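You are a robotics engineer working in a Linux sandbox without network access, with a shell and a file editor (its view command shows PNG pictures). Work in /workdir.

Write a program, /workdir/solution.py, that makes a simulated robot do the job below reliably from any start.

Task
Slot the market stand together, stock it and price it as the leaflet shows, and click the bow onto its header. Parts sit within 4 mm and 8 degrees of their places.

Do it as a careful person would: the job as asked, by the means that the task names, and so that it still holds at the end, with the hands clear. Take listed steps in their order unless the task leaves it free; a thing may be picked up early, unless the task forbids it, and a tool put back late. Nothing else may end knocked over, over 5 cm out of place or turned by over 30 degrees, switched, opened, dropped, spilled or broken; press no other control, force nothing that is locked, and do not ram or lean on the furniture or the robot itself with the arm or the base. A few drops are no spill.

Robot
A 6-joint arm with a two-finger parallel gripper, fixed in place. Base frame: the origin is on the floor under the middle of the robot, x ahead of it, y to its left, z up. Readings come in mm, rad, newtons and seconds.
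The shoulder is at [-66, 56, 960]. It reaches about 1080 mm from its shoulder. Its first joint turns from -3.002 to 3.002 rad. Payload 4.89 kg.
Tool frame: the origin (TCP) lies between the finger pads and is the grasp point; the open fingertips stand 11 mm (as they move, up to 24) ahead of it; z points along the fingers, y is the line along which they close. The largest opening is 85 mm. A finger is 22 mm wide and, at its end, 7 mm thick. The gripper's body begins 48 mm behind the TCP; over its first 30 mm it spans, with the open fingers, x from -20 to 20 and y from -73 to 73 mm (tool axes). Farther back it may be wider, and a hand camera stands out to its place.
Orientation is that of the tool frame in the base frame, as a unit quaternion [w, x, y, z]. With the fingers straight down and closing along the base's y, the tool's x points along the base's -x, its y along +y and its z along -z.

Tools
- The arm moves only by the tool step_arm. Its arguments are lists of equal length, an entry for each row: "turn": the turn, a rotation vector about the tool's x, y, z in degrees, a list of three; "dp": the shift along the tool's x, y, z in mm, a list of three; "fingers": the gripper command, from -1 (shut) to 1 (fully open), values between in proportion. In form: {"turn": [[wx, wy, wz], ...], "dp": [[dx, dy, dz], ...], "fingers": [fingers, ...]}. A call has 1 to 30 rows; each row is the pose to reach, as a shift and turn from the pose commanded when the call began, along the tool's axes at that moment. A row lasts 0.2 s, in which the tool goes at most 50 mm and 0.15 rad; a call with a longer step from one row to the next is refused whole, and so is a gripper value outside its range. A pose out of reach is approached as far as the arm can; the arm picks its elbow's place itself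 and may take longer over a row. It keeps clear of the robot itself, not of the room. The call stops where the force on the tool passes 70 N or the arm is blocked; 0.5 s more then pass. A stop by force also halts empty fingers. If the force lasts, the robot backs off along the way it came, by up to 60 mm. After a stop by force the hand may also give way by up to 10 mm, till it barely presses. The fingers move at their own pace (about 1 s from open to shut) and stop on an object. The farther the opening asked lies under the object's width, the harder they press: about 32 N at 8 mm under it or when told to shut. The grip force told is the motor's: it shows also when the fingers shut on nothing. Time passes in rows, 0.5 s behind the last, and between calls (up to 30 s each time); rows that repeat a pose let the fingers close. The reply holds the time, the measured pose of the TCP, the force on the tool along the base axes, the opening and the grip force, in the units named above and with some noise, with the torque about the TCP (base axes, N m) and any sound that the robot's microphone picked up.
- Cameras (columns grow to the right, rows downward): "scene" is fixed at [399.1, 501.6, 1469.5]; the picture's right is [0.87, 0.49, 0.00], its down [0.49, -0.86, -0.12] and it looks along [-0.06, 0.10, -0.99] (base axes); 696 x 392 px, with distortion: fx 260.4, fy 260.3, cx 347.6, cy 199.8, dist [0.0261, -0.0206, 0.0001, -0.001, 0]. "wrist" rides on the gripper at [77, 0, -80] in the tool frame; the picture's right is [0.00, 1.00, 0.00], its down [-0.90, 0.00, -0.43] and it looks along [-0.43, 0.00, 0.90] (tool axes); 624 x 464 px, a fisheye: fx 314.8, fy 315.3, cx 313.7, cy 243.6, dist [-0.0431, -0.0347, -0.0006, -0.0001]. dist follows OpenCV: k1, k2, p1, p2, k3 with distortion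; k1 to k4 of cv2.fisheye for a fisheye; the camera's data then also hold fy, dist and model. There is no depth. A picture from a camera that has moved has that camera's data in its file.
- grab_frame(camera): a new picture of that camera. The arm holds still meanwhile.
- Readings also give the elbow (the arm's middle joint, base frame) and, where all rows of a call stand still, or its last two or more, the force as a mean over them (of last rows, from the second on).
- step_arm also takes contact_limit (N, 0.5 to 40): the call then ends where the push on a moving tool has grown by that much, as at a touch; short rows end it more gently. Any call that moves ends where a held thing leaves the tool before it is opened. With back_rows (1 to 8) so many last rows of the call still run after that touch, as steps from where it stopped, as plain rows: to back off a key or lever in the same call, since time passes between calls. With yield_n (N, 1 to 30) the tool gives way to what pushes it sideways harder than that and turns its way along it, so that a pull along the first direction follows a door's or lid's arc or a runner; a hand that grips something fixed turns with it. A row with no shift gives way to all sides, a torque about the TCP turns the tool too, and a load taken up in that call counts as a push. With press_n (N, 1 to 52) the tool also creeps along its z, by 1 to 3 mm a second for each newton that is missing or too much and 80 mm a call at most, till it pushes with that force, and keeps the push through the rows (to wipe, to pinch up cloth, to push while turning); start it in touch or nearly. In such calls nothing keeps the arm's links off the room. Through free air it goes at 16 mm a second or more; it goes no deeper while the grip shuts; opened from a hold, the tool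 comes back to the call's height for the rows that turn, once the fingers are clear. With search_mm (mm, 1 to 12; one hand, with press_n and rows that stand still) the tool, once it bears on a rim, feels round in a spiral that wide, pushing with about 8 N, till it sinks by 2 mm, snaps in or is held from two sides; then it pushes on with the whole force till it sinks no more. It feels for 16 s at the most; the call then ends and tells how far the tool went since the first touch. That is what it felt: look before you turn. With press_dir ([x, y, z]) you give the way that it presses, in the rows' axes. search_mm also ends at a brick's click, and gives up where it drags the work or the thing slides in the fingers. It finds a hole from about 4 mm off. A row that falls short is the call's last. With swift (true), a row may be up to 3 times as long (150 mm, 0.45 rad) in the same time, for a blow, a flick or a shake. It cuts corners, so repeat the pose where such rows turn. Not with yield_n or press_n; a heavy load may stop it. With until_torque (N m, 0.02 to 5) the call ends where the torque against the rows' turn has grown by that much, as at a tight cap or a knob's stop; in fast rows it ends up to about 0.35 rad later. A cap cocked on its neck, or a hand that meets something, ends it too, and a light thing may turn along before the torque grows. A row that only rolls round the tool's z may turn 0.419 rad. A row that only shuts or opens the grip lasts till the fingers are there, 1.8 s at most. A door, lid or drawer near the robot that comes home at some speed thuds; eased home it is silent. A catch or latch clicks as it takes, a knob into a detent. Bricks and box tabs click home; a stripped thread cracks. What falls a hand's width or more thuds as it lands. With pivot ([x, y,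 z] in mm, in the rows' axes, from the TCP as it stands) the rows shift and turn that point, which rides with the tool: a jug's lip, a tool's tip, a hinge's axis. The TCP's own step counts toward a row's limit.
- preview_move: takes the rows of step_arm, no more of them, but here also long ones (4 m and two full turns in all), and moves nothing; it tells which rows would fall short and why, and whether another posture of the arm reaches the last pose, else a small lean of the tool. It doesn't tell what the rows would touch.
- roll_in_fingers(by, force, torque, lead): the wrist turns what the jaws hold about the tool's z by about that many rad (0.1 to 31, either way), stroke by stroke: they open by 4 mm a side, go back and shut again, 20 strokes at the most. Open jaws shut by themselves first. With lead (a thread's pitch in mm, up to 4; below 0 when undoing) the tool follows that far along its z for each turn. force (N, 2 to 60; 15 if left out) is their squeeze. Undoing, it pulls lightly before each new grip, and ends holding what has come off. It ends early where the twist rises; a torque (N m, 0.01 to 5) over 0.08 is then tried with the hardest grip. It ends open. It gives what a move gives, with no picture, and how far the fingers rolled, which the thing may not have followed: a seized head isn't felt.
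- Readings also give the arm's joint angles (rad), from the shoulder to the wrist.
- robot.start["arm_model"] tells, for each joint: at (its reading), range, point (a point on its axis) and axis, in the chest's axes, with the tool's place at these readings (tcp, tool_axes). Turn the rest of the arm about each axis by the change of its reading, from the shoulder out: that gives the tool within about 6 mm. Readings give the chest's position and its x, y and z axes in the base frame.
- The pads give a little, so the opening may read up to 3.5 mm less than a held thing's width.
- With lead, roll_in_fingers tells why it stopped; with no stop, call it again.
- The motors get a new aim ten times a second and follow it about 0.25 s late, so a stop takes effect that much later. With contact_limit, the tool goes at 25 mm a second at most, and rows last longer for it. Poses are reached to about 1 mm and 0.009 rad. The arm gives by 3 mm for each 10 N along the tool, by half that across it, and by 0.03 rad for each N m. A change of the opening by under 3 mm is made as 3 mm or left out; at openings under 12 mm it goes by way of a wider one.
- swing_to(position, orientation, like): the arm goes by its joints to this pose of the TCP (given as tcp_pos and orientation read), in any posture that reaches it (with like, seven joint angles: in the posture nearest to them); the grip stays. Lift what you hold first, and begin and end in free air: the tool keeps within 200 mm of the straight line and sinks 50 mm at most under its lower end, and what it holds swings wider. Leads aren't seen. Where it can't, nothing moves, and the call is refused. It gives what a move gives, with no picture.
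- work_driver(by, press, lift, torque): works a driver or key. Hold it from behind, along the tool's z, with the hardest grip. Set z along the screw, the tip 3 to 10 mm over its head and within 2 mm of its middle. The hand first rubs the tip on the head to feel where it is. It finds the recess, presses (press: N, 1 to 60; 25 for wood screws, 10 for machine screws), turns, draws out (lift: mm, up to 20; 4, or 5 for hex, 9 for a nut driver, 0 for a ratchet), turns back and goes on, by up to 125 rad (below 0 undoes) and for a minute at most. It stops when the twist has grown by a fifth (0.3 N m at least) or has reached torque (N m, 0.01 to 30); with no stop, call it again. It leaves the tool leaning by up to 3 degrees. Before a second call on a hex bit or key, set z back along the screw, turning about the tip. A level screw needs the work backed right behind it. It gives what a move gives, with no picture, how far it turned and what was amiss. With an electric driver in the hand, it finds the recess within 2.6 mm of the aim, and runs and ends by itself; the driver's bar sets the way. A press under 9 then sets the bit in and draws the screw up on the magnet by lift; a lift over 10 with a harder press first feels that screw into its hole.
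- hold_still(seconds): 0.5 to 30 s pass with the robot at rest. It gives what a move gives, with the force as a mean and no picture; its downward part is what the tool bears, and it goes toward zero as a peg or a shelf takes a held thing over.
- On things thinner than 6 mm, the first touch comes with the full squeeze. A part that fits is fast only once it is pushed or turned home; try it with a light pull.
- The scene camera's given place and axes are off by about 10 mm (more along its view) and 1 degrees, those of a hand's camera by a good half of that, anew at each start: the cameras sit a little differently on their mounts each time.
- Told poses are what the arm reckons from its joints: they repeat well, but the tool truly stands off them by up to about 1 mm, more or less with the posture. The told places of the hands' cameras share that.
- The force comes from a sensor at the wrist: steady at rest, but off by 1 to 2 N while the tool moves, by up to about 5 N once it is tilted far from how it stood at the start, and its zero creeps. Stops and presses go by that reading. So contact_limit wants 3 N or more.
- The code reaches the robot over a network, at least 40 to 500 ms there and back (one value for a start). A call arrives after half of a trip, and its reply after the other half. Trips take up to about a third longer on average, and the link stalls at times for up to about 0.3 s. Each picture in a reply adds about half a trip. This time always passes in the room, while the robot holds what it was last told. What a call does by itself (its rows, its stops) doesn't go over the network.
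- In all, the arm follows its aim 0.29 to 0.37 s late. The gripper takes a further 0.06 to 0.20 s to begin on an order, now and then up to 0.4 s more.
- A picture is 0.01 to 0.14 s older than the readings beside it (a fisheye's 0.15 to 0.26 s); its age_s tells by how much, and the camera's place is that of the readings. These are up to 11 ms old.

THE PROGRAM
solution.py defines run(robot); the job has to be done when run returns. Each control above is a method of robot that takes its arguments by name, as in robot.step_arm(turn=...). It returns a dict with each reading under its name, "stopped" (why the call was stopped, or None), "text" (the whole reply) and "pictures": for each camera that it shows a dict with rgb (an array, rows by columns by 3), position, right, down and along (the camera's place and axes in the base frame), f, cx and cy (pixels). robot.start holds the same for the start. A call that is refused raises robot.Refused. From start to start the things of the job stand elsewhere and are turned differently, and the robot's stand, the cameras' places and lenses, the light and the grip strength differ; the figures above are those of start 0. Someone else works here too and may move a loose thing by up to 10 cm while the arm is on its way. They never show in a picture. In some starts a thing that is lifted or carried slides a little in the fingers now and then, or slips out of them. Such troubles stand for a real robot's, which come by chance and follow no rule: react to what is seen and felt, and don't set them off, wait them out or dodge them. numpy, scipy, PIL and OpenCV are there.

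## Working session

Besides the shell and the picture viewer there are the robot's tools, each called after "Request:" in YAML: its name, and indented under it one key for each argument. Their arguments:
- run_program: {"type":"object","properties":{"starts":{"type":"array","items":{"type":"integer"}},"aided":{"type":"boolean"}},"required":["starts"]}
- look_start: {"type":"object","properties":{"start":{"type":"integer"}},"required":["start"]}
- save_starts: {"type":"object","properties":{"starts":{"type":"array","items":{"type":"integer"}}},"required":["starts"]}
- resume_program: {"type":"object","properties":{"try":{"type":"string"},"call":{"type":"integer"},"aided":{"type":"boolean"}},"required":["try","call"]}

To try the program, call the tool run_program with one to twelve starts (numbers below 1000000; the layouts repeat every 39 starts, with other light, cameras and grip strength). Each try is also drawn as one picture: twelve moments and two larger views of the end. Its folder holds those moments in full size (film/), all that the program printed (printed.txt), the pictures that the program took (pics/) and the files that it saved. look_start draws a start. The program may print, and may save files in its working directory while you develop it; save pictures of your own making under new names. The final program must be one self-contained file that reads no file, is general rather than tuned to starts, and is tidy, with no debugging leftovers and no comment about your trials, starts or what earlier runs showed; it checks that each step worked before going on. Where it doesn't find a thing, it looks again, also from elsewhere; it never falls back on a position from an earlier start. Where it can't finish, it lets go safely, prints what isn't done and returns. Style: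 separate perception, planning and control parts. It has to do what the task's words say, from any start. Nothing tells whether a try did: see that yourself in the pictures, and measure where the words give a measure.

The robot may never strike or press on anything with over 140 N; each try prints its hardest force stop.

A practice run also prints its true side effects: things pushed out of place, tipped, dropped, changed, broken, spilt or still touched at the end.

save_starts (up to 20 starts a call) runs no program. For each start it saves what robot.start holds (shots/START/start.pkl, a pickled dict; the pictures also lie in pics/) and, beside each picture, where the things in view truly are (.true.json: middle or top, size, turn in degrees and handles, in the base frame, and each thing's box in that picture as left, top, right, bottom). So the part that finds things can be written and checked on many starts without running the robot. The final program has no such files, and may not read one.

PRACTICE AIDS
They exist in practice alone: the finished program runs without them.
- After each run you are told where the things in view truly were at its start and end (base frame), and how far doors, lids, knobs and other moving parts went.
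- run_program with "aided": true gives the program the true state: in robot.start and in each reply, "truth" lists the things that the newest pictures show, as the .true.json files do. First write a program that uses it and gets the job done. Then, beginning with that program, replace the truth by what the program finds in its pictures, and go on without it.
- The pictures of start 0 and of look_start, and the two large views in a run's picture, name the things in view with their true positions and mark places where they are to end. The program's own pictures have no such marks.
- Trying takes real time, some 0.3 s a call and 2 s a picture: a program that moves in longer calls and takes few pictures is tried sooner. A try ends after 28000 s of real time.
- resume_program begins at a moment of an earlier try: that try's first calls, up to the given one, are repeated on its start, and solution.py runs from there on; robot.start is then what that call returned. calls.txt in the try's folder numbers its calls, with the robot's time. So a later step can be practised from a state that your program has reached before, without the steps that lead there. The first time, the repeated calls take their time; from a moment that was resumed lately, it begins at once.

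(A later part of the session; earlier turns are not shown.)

```bash
cd /workdir && wc -l src/*.py | tail -8; grep -v "   pic" runs/025_start1016/log.txt | cut -c1-150 | head -120
```

```text
   86 src/p1.py
  257 src/p2.py
  463 src/p3.py
  276 src/p4.py
   63 src/p5.py
  288 src/p6.py
 1433 total
base/tray 0.47252694 [np.float32(0.27770194), np.float32(0.16173504)]
base/tray 0.50389075 [np.float32(0.23928651), np.float32(0.17618023)]
calibrate 0.688880443572998 [ 3.9 -0.9  2.5] [-0.1 -0.1  0. ]
calibrate 0.8553864359855652 [ 3.6 -0.7  2.5] [-0.1 -0.1  0. ] 3
leaflet 0.22879964113235474 [-212.7  114.5    0. ] [ 0.   0.  -0.3] [1.2 1.  0.8]
  confirm left side 0.78 None [0.1 0.4 0. ] [ 0.  -0.2 -0.2]
  confirm right side 0.77 None [-0.   0.3  0. ] [-0.  -0.  -0.1]
  confirm header 0.69 0.75 [ 0.5 -0.4 -0. ] [-0.1 -0.  -0.1]
  confirm name strip 0.60 0.65 [ 0.4 -1.   0. ] [-1.2  0.  -0.2]
  confirm yellow card 0.60 0.81 [ 0.1 -1.   0.1] [-4.4  0.   0.1]
  confirm green card 0.66 0.93 [0.1 1.4 0. ] [-1.4  0.  -0.8]
  confirm blue card 0.76 0.97 [0.1 0.5 0. ] [-2.7  0.   0.5]
  search bow 0.64 0.97 [ 123.7 -111.8   16.5] [ 0.7  0.3 89.4]
  search green candle 0.62 0.85 [ 84.4 -11.3   8. ] [ 0.   0.  39.2]
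  search orange candle 0.59 0.86 [-39.7 -11.    8. ] [ 0.   0.  39.2]
  search purple candle 0.53 0.87 [ 22.4 -11.2   8. ] [ 0.   0.  39.2]
  search pink fizzer 0.57 0.96 [ 22.5 -75.7   8. ] [ 0.   0.  39.2]
  search blue fizzer 0.63 0.98 [ 84.7 -76.8   8. ] [ 0.   0.  39.2]
  search yellow fizzer 0.61 0.96 [-40.1 -76.7   8. ] [ 0.   0.  39.2]
  search blue lotion 0.56 0.67 [-39.8  55.3   8. ] [ 0.   0.  39.2]
  search pink lotion 0.55 0.72 [22.5 55.3  8. ] [ 0.   0.  39.2]
  search green lotion 0.56 0.67 [84.7 55.   8. ] [ 0.   0.  39.2]
MOVE right side cost 0.0 [ 0. -3. 64.] 0 20.0 [ 0. -0. 22.]
  confirm right side 0.75 None [0.2 0.5 0. ] [-0.  -0.2 -0.1]
  confirm right side 0.70 None [-0.  -0.4  0. ] [ 0.  -0.2  0.1]
  confirm right side 0.72 None [ 0.   0.3 -0. ] [-0.   0.2 -0.1]
  gripped right side 6.1 [ 0.3 -0.2 -0.1] [-0.1 -0.1 -0. ]
  in hand 0.62 [ 0.7  0.7 -1.1] [-0.6  0.1 -0.1]
  confirm base 0.77 None [ 0.  0. -0.] [0. 0. 0.]
  place moved [ 0.2 -0.1 -0. ] [0. 0. 0.]
  seat 0 left 1.0 [-1.5  0.3  2. ]
    firm 0.9 [-0.6  0.4  1.6] False
  misfit right side 0.69 None [-0.1 -0.4  0.7] [-0.3  0.   0.1]
  confirm right side 0.67 None [-0.1  0.9  0. ] [-0.   0.1 -0. ]
MOVE left side cost 0.0 [ 0. -3. 64.] 0 20.0 [ 0. -0.  5.]
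  confirm left side 0.74 None [-0.1  0.1  0. ] [ 0.  -0.   0.1]
  confirm left side 0.70 None [-0.1  0.2 -0. ] [-0.   0.2 -0. ]
  confirm left side 0.71 None [-0.  -0.1  0. ] [ 0. -0. -0.]
  gripped left side 6.1 [ 0.2  0.  -0.1] [-0.2  0.   0.1]
  in hand 0.72 [ 0.1  0.7 -0.3] [ 0.1  0.4 -0.1]
  confirm base 0.73 None [ 0. -0.  0.] [ 0.  0. -0.]
  place moved [-0.7 -0.9 -0. ] [0. 0. 0.]
  seat 0 left 9.3 [0.8 0.3 0. ]
    wiggle 8.9 [2.7 2.7 3.7]
    wiggle 8.6 [3.3 3.2 3.6]
  in hand 0.72 [ 0.4 -0.   0.7] [0.1 2.2 0.2]
  confirm base 0.73 None [0.1 0.  0. ] [ 0.  0. -0.]
  place moved [ 0.4 -1.2  0. ] [ 0.   0.  -0.3]
  seat 1 left 2.3 [ 0.4  0.3 -0.5]
    wiggle 1.8 [ 0.3 -0.1  1.5]
    firm 1.7 [ 1.1  0.9 -1.1] False
  misfit left side 0.76 None [ 0.1 -0.7  0.8] [-0.3 -0.2 -0.1]
  confirm left side 0.75 None [0.5 0.7 0. ] [-0.  -0.2 -0.1]
MOVE name strip cost 7.9 [-9.  0. 14.] 12 17.821527342897262 [  0.  -0. -73.]
  confirm name strip 0.78 0.9 [-0.4  5.1  0.3] [10.  0.  0.]
  confirm name strip 0.69 0.81 [ 0.5 -0.7  0. ] [-1.2  0.  -0.2]
  confirm name strip 0.65 0.76 [ 0.2 -0.4  0. ] [-0.9  0.  -0.2]
MOVE name strip cost 7.9 [-9.  0. 14.] 12 17.821527342897262 [  0.  -0. -73.]
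  confirm name strip 0.76 0.9 [-0.8  4.6  0.2] [ 9.9 -0.   0. ]
  confirm name strip 0.72 0.81 [ 0.5 -1.   0. ] [-1.4  0.  -0.2]
  confirm name strip 0.65 0.77 [ 0.3 -0.5  0. ] [-0.9  0.  -0.2]
MOVE name strip cost 7.9 [-9.  0. 14.] 12 17.821527342897262 [  0.  -0. -73.]
  confirm name strip 0.76 0.91 [-0.5  4.7  0.2] [10.2 -0.   0. ]
  confirm name strip 0.66 0.81 [ 0.6 -1.   0. ] [-1.6  0.  -0.2]
  confirm name strip 0.67 0.79 [ 0.5 -0.4  0. ] [-0.6  0.  -0.2]
MOVE name strip cost 7.9 [-9.  0. 14.] 12 17.821527342897262 [  0.  -0. -73.]
  confirm name strip 0.62 0.81 [-0.3  0.1 -0. ] [ 0.4 -0.   0. ]
  confirm name strip 0.50 0.75 [ 0.5  0.2 -0. ] [ 0.3  0.  -0.1]
  confirm name strip 0.56 0.79 [-0.5 -0.1 -0. ] [-0.1 -0.   0. ]
  gripped name strip 7.2 [ 0.1 -0.1  0.1] [-0.6  0.1 -0.1]
  in hand 0.69 [ 0.  -0.4 -0.7] [ 0.   0.1 -0.1]
  confirm right side 0.58 None [0.3 0.  0. ] [ 0.  -0.1 -0.1]
  confirm left side 0.74 None [-0.3 -0.   0. ] [0.  0.1 0.2]
  place moved [-0.4 -0.5 -0. ] [0. 0. 0.]
  seat 0 left 20.1 [-0.8  0.2  1.5]
    wiggle 15.9 [-0.3 -0.2  0.1]
    wiggle 5.1 [-0.2  0.1  0.2]
    firm 1.2 [0.3 0.3 0.2] False
  misfit name strip 0.74 0.81 [ 0.1 -0.5  0.6] [-1.4 -0.1  0.2]
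  confirm name strip 0.73 0.8 [0.4 1.1 0. ] [-1.7  0.   0.2]
MOVE front shelf cost 0.2 [0. 0. 1.] 0 70.0 [  0.  -0. -75.]
  confirm front shelf 0.80 None [-0.2 -0.2  0. ] [ 0.  0. -0.]
  confirm front shelf 0.73 None [-0.4 -0.1  0. ] [0. 0. 0.]
  confirm front shelf 0.75 None [ 0.3  0.1 -0. ] [ 0.  0. -0.]
  gripped front shelf 55.9 [-0.2 -0.3 -0.1] [-0.1  0.   0.2]
!! call 250 447.8 [113.1, 766.3, 849.4] stopped in row 8: the held thing left the tool; the commanded pose is now the measured one
DROP front shelf [-221.3  -48.9   68.6] [ -0.    0.2 -10.6]
MOVE front shelf cost 0.7 [0. 0. 1.] 0 65.0 [  0.  -0. -75.]
  confirm front shelf 0.58 None [-1.  -0.5 -0. ] [ 0.   0.  -0.2]
  confirm front shelf 0.46 None [-0.2 -0.1 -0. ] [0.  0.  0.2]
  confirm front shelf 0.52 None [ 0.1  0.1 -0. ] [ 0.   0.  -0.1]
  gripped front shelf 55.9 [-0.3 -0.6 -0.2] [ 0.1 -0.2  0. ]
!! call 286 504.2 [91.6, 787.5, 815.1] stopped in row 1: the held thing left the tool; the commanded pose is now the measured one
DROP front shelf [-251.2  -46.1   34.2] [-0.  -0.2 -9.1]
MOVE front shelf cost 10.7 [60.  0.  9.] 0 59.0 [  0.  -0. -80.]
  confirm front shelf 0.59 None [-1.3 -0.2  0. ] [ 0.   0.  -0.2]
  confirm front shelf 0.49 None [-0.  -0.2 -0. ] [0. 0. 0.]
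  confirm front shelf 0.54 None [ 0.   0.1 -0. ] [ 0.  0. -0.]
  gripped front shelf 55.9 [ 0.2 -0.   0.1] [-0.3 -0.  -0.1]
!! call 323 571.9 [193.0, 660.9, 879.9] stopped in row 9: the held thing left the tool; the commanded pose is now the measured one
DROP front shelf [-150.3  -61.2   91.6] [  0.    0.3 -17.9]
Traceback (most recent call last):
  File "solution.py", line 1463, in run
    try: _run(r)
         ~~~~^^^
  File "solution.py", line 1433, in run
    worker.fill(place)
    ~~~~~~~~~~~^^^^^^^
  File "solution.py", line 1426, in fill
    raise Setback("it would not go in")
<run_path>.Setback: it would not go in
```

```bash
cd /workdir && ls && wc -l src/* && cat src/p1*.py src/p2*.py
```

```text
dev
pics
runs
shots
solution.py
src
start0
view
   86 src/p1.py
  257 src/p2.py
  463 src/p3.py
  276 src/p4.py
   63 src/p5.py
  288 src/p6.py
 1433 total
"""Builds, stocks and prices the market stand as its leaflet shows, and clicks the bow on.

Lengths are in mm and angles in degrees. A pose is a 4 x 4 matrix in the robot's base frame.
A part's own frame has its origin in the middle of its underside; once the part is in the
stand, x points to the stand's right, y to its back and z up.
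"""
import collections
import functools
import itertools
import math

import cv2
import numpy as np
from scipy import ndimage
from scipy.spatial.transform import Rotation

# ======================================================================================
# Geometry
# ======================================================================================

X, Y, Z = np.eye(3)
inv = np.linalg.inv


def unit(v):
    v = np.asarray(v, float)
    return v / np.maximum(np.linalg.norm(v, axis=-1, keepdims=True), 1e-9)


def pose_of(axes, origin):
    pose = np.tile(np.eye(4), np.shape(axes)[:-2] + (1, 1))
    pose[..., :3, :3], pose[..., :3, 3] = axes, origin
    return pose


def shift(*offset):
    return pose_of(np.eye(3), np.ravel(offset))


def turn(axis, degrees):
    return pose_of(Rotation.from_rotvec(np.multiply(axis, math.radians(degrees))).as_matrix(), 0)


def twist(step):
    """The small motion with this shift (mm) and rotation vector (degrees)."""
    return pose_of(Rotation.from_rotvec(np.radians(step[..., 3:])).as_matrix(), step[..., :3])


def apply(pose, points):
    return np.asarray(points, float) @ pose[:3, :3].T + pose[:3, 3]


def apply_all(poses, points):
    return points @ np.swapaxes(poses[..., :3, :3], -1, -2) + poses[..., None, :3, 3]


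def rotation_between(a, b):
    """The rotation vector (degrees) that turns pose a into pose b, along a's axes."""
    return np.degrees(Rotation.from_matrix(a[:3, :3].T @ b[:3, :3]).as_rotvec())


def distance(a, b):
    return float(np.linalg.norm(a[:3, 3] - b[:3, 3]))


def angle(a, b):
    return float(np.linalg.norm(rotation_between(a, b)))


def blend(a, b, share):
    axes = (a @ turn(rotation_between(a, b), share))[:3, :3]
    return pose_of(axes, a[:3, 3] + share * (b[:3, 3] - a[:3, 3]))


def yaw_of(pose):
    return math.degrees(math.atan2(pose[1, 0], pose[0, 0]))


def lean_of(pose):
    return math.degrees(math.acos(np.clip(pose[2, 2], -1, 1)))


def at_height(pose, z):
    return shift(Z * (z - pose[2, 3])) @ pose


# ======================================================================================
# The kit: shapes of its parts, and their places as the leaflet shows them
# ======================================================================================

TABLE = 760.0


def box(x0, x1, y0, y1, z0, z1):
    """A solid is two opposite corners and the number of axes in which it is round."""
    return [x0, y0, z0, x1, y1, z1, 0]


def drum(radius, z0, z1):
    return [-radius, -radius, z0, radius, radius, z1, 2]


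def ball(x, y, z, radius):
    return [x - radius, y - radius, z - radius, x + radius, y + radius, z + radius, 3]


def loop(corners, dark=0):
    """Edge samples (point, tangent, direction to the darker side) round a polygon."""
    corners = np.asarray(corners, float)
    return np.vstack([line(a, b, dark * np.cross(Z, unit(b - a)))
                      for a, b in zip(corners, np.roll(corners, -1, 0))])


def line(a, b, dark=(0, 0, 0)):
    a, b = np.asarray(a, float), np.asarray(b, float)
    length = np.linalg.norm(b - a)
    count = max(3, int(1.4 * math.sqrt(length)))
    points = a + np.outer(np.linspace(0, 1, count + 2)[1:-1], b - a)
    return np.hstack([points, np.tile(np.r_[unit(b - a), dark], (count, 1))])


def rectangle(x, y, z, width, depth, dark=0):
    return loop([(x + i * width / 2, y + j * depth / 2, z)
                 for i, j in ((-1, -1), (1, -1), (1, 1), (-1, 1))], dark)


def circle(x, y, z, radius, dark=0, count=32):
    around = np.arange(count) * 2 * math.pi / count
    out = np.column_stack([np.cos(around), np.sin(around), 0 * around])
    return np.hstack([out * radius + (x, y, z), np.cross(Z, out), -dark * out])


def plate(outline, thickness, normal):
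    """The edges of an upright plate whose outline is given as (along, up) pairs."""
    along, half = (Y if normal[0] else X), normal * thickness / 2
    corners = np.array([a * along + z * Z for a, z in outline])
    return np.vstack([loop(corners - half), loop(corners + half)]
                     + [line(c - half, c + half) for c in corners])


def slab(width, depth, height):
    return plate([(-width / 2, 0), (width / 2, 0), (width / 2, height), (-width / 2, height)], depth, Y)


def surface_points(solid, spacing):
    low, high, round_in = np.asarray(solid[:3], float), np.asarray(solid[3:6], float), int(solid[6])
    ticks = [np.linspace(a, b, int((b - a) / spacing) + 2) for a, b in zip(low, high)]
    grid = np.stack(np.meshgrid(*ticks), -1).reshape(-1, 3)
    points = grid[((grid == low) | (grid == high)).any(1)] - (low + high) / 2
    if round_in:
        points[:, :round_in] = unit(points[:, :round_in]) * np.abs(points[:, :round_in]).max(1, keepdims=True)
    return points + (low + high) / 2


def scattered(points, count):
    """So many of the points, each as far as can be from those before it."""
    chosen, gaps = [], np.full(len(points), np.inf)
    for _ in range(count):
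        chosen.append(points[gaps.argmax()])
        gaps = np.minimum(gaps, np.linalg.norm(points - chosen[-1], axis=1))
    return np.array(chosen)


def blocked(eye, points, solids):
    """Which of the sight lines from eye to points pass through one of the solids."""
    way = (points - eye)[:, None]
    way = np.where(np.abs(way) < 1e-6, 1e-6, way)
    low, high = (solids[:, :3] + 0.3 - eye) / way, (solids[:, 3:6] - 0.3 - eye) / way
    first, last = np.minimum(low, high).max(2), np.maximum(low, high).min(2)
    if solids[:, 6].any():
        rounded = np.arange(3) < solids[:, 6:]
        start, way = (eye - (solids[:, :3] + solids[:, 3:6]) / 2) * rounded, way * rounded
        pace = (way ** 2).sum(2) + 1e-12
        nearest = -(way * start).sum(2) / pace
        spread = nearest ** 2 - ((start ** 2).sum(1) - ((solids[:, 3] - solids[:, 0]) / 2 - 0.4) ** 2) / pace
        spread = np.sign(spread) * np.sqrt(np.abs(spread))
        first, last = np.maximum(first, nearest - spread), np.minimum(last, nearest + spread)
    return ((first < last) & (first < 1) & (last > 0)).any(1)


class Shape:
    """Solids, their sharp edges, and the round walls and balls that show as contours.

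    Its spots are a sample of points just under the surface; they are coloured up to the height of a cap.
    """

    def __init__(self, solids, edges, walls=(), cap=math.inf):
        self.solids, self.edges, self.walls = np.array(solids, float), np.vstack(edges), walls
        self.low, self.high = self.solids[:, :3].min(0), self.solids[:, 3:6].max(0)
        self.middle = (self.low + self.high) / 2
        self.hulls = [surface_points(solid, 6) for solid in self.solids]
        self.skin = np.vstack(self.hulls)
        spots = scattered(self.skin, 100)
        self.spots = spots + 1.5 * np.sign(self.middle - spots) * (self.high - self.low > 8)
        self.coloured = self.spots[:, 2] < cap

    def outline(self, eye):
        """The edge samples, with the contours as they are seen from this point."""
        edges, out = [self.edges], math.hypot(eye[0], eye[1])
        for (radius, z0, z1), sign in itertools.product(self.walls, (-1, 1)):
            if out > radius + 3:
                bearing = math.atan2(eye[1], eye[0]) + sign * math.acos(radius / out)
                foot = radius * np.array([math.cos(bearing), math.sin(bearing), 0])
                edges.append(line(foot + z0 * Z, foot + z1 * Z))
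        for solid in self.solids[self.solids[:, 6] == 3]:
            centre, radius = (solid[:3] + solid[3:6]) / 2, (solid[3] - solid[0]) / 2
            near, sight = radius / max(np.linalg.norm(eye - centre), radius + 1), unit(eye - centre)
            across = unit(np.cross(sight, Z) + 1e-6 * X)
            ring = circle(0, 0, radius * near, radius * math.sqrt(1 - near ** 2), count=int(2.2 * radius))
            ring = (ring.reshape(-1, 3) @ np.array([across, np.cross(sight, across), sight])).reshape(-1, 9)
            ring[:, :3] += centre
            edges.append(ring[~blocked(eye, 3 * ring[:, :3] - 2 * eye, self.solids)])
        return np.vstack(edges)


SIDE_X = 112.0                      # the sides stand this far left and right of the middle
SHELF_Y = (-64.4, -2.7, 59.0)       # front, middle and back shelf
STEP_Z = (41.0, 76.0, 111.0)        # the steps that they rest on, above a side's underside
RISER_Y = (-101.4, -34.0, 28.2, 93.4)
STRIP_Y, HEADER_Y = -105.0, 103.0
SIDE_Z = 7.0                        # a side's underside above the base's
WELL_X, WELL_Z = (-78.75, -26.25, 26.25), 4.0
CARD_X, CARD_Y = 78.2, -8.0


def side_shape():
    outline = [(-80, 0), (-80, 11), (-114.3, 11), (-114.3, 33), (-108.6, 33), (-108.6, 22), (-101.4, 22)]
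    solids = [box(-3, 3, -80, 80, 0, 11), box(-3, 3, -114.3, 112.6, 11, 22), box(-3, 3, -114.3, -108.6, 22, 33),
              box(-3, 3, 93.4, 112.6, 22, 206.5), box(-3, 3, 93.4, 99.4, 206.5, 231),
              box(-3, 3, 106.6, 112.6, 206.5, 231)]
    for y, z, front, back in zip(SHELF_Y, STEP_Z, RISER_Y, RISER_Y[1:]):
        outline += [(front, z), (y - 12, z), (y - 12, z + 12), (y + 12, z + 12), (y + 12, z), (back, z)]
        solids += [box(-3, 3, front, back, 22, z), box(-3, 3, y - 12, y + 12, z, z + 12)]
    outline += [(93.4, 231), (99.4, 231), (99.4, 206.5), (106.6, 206.5), (106.6, 231), (112.6, 231),
                (112.6, 11), (80, 11), (80, 0)]
    return Shape(solids, [plate(outline, 6, X)])


def board_shape(height, notch):
    """The name strip or the header: a board with a notch underneath for each side."""
    outline = [(-128, height), (-128, 0)]
    for x in (-SIDE_X, SIDE_X):
        outline += [(x - 3.6, 0), (x - 3.6, notch), (x + 3.6, notch), (x + 3.6, 0)]
    return Shape([box(-128, 128, -3, 3, 0, height)], [plate(outline + [(128, 0), (128, height)], 6, Y)])


BASE = Shape([box(-135, 135, -116, 116, 0, 18)],
             [slab(270, 232, 18)] + [rectangle(x, 0, 18, 9, 164, dark=1) for x in (-SIDE_X, SIDE_X)])
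SIDE = side_shape()
STRIP = board_shape(26, 8)
HEADER = board_shape(62, 12)
SHELF = Shape([box(-128, 128, -28, 28, 0, 14)],
              [slab(256, 56, 14), rectangle(CARD_X, CARD_Y, 14, 47, 5, dark=1)]
              + [rectangle(x, 0, 14, 9, 27, dark=1) for x in (-SIDE_X, SIDE_X)]
              + [circle(x, 0, 14, 21.75, dark=1) for x in WELL_X])
CARD = Shape([box(-22, 22, -1, 1, 0, 48)], [slab(44, 2, 48)])
FIZZER = Shape([drum(20, 0, 24), ball(0, 0, 24, 20)], [circle(0, 0, 0, 20)], walls=[(20, 0, 24)])
CANDLE = Shape([drum(20, 0, 50)], [circle(0, 0, 0, 20), circle(0, 0, 49.5, 19.8)], walls=[(20, 0, 49)])
LOTION = Shape([drum(20, 0, 46), drum(15, 46, 50), drum(12, 50, 72)],
               [circle(0, 0, 0, 20), circle(0, 0, 46, 20), circle(0, 0, 71.5, 11.8), circle(0, 0, 52.5, 12.2)],
               walls=[(20, 0, 46), (12, 53, 71)], cap=52)
BOW = Shape([box(-8.8, 8.8, -6.1, 6.1, 0, 27.5)] + [ball(*lobe) for lobe in (
    (-30, 6, 20, 6), (-29, -5, 15, 5), (-29, 3, 39, 9), (-28, -1, 29, 11), (-26, -6, 49, 9), (-23, 0, 29, 10),
    (-23, -3, 52, 11), (-18, -2, 50, 10), (-17, -11, 58, 5), (-15, 1, 32, 8), (-10, 4, 57, 9), (-1, 3, 50, 9),
    (0, 4, 60, 10), (1, 1, 43, 9), (3, -2, 31, 7), (12, 1, 48, 11), (14, 1, 55, 11), (18, 9, 55, 6), (21, 0, 33, 10),
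    (25, -5, 51, 9), (26, 6, 25, 5), (26, -2, 44, 12), (29, 4, 36, 7), (31, -1, 27, 9), (32, 6, 20, 5))],
            [slab(17.6, 12.2, 27.5)])

RACK_X, RACK_Y = (-127.9, -91.8), -31.6
HOLDER_X, HOLDER_Y = (-45.0, 12.0, 69.0), -134.2
STRIP_STORE, HEADER_STORE, STUB = (0, 109, 8), (0, 138, 8), (123.7, -112.0, 8)
TRAY = Shape([box(-144.7, 144.7, -149, 149, 0, 8), box(120.7, 126.7, -127, -97, 8, 26)]
             + [box(x - 9, x + 9, RACK_Y - 90, RACK_Y + 90, 8, 20) for x in RACK_X]
             + [box(x - 26.5, x + 26.5, HOLDER_Y - 6, HOLDER_Y + 6, 8, 21.5) for x in HOLDER_X]
             + [box(x - 10, x + 10, y - 8, y + 8, 8, 20) for x in (-70, 70) for y in (109, 138)],
             [slab(289.4, 298, 8), slab(6, 30, 18) + np.r_[STUB, np.zeros(6)]]
             + [rectangle(x, RACK_Y, 20, *size) for x in RACK_X for size in ((18, 180), (8.5, 164, 1))]
             + [rectangle(x, HOLDER_Y, 21.5, *size) for x in HOLDER_X for size in ((53, 12), (47, 5, 1))])


def leaflet_shape():
    """The leaflet leans back by 14 degrees; its printed frames help to find it."""
    sheet = np.vstack([rectangle(0, 156.5, 0, 420, 297), rectangle(134.5, 67.5, 0, 119, 105, dark=1),
                       line((-200, 143, 0), (200, 143, 0)), line((-200, 274, 0), (200, 274, 0))]
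                      + [line((x, 18, 0), (x, 274, 0)) for x in (-67, 67)]
                      + [circle(x, y, 0, 10, dark=1, count=8) for x in (100, 123, 146) for y in (39, 66, 93)])
    leaning = (sheet.reshape(-1, 3) @ turn(X, 76)[:3, :3].T).reshape(-1, 9)
    return Shape([box(-210, 210, z / 4 + 0.5, z / 4 + 8, z - 12, z) for z in range(12, 301, 12)], [leaning])


LEAFLET = leaflet_shape()


# How far a thing at rest strays from where it is expected: three shifts and three turns.
PLAY = {BASE: (3, 3, 0, 0, 0, 1), TRAY: (3, 3, 0, 0, 0, 1), SIDE: (2, 3, 0, 0, 1.5, 1), STRIP: (3, 2, 0, 4, 0, 1),
        HEADER: (3, 2, 0, 4, 0, 1), SHELF: (3, 3, 0, 0, 0, 1.5), CARD: (2, 2, 0, 4, 0, 2), BOW: (4, 2, 1, 4, 4, 3),
        FIZZER: (3, 3, 0, 0, 0, 0), CANDLE: (3, 3, 0, 0, 0, 0), LOTION: (3, 3, 0, 0, 0, 0)}
LYING_PLAY = (3, 3, 2, 4, 4, 5)

# Where the tray holds things that can't stand by themselves.
RACKS = {SIDE: [shift(x, RACK_Y, 8) for x in RACK_X], STRIP: [shift(STRIP_STORE)], HEADER: [shift(HEADER_STORE)],
         CARD: [shift(x, HOLDER_Y, 8) for x in HOLDER_X],
         BOW: [shift(STUB) @ shift(0, 0, 8.3) @ turn(Z, yaw) for yaw in (90, -90)]}

# The leaflet's shelves from front to back: the kind of goods, their colours from left to right, the card's colour.
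STOCK = (("fizzer", FIZZER, ("pink", "blue", "yellow"), "yellow"),
         ("candle", CANDLE, ("green", "orange", "purple"), "green"),
         ("lotion", LOTION, ("blue", "pink", "green"), "blue"))


class Place:
    """Where a part belongs: on one other place's part, or across two of them."""

    def __init__(self, name, shape, colour, supports, offset):
        self.name, self.shape, self.colour, self.supports, self.offset = name, shape, colour, supports, offset
        self.part = None

    @property
    def pose(self):
        poses = [(place.pose if place.part is None else place.part.pose) for place in self.supports]
        if len(poses) == 1:
            return poses[0] @ shift(self.offset)
        left, right = (apply(pose, self.offset) for pose in poses)
        return shift((left + right) / 2) @ turn(Z, math.degrees(math.atan2(*(right - left)[1::-1])))


def leaflet_places(base):
    """All places, in the order of the leaflet's steps."""
    foot = Place("base", BASE, None, [], None)
    foot.part = base
    sides = [Place(f"{name} side", SIDE, None, [foot], (x, 0, SIDE_Z))
             for name, x in (("left", -SIDE_X), ("right", SIDE_X))]
    strip = Place("name strip", STRIP, "teal", sides, (0, STRIP_Y, 14))
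    shelves = [Place(f"{name} shelf", SHELF, None, sides, (0, y, z))
               for name, y, z in zip(("front", "middle", "back"), SHELF_Y, STEP_Z)]
    goods = [Place(f"{colour} {kind}", shape, colour, [shelf], (x, 0, WELL_Z))
             for shelf, (kind, shape, colours, _) in zip(shelves, STOCK) for colour, x in zip(colours, WELL_X)]
    cards = [Place(f"{colour} card", CARD, colour, [shelf], (CARD_X, CARD_Y, WELL_Z))
             for shelf, (*_, colour) in zip(shelves, STOCK)]
    header = Place("header", HEADER, "pink", sides, (0, HEADER_Y, 194.5))
    return [*sides, strip, *shelves, *goods, *cards, header, Place("bow", BOW, "pink", [header], (0, 0, 51))]
```

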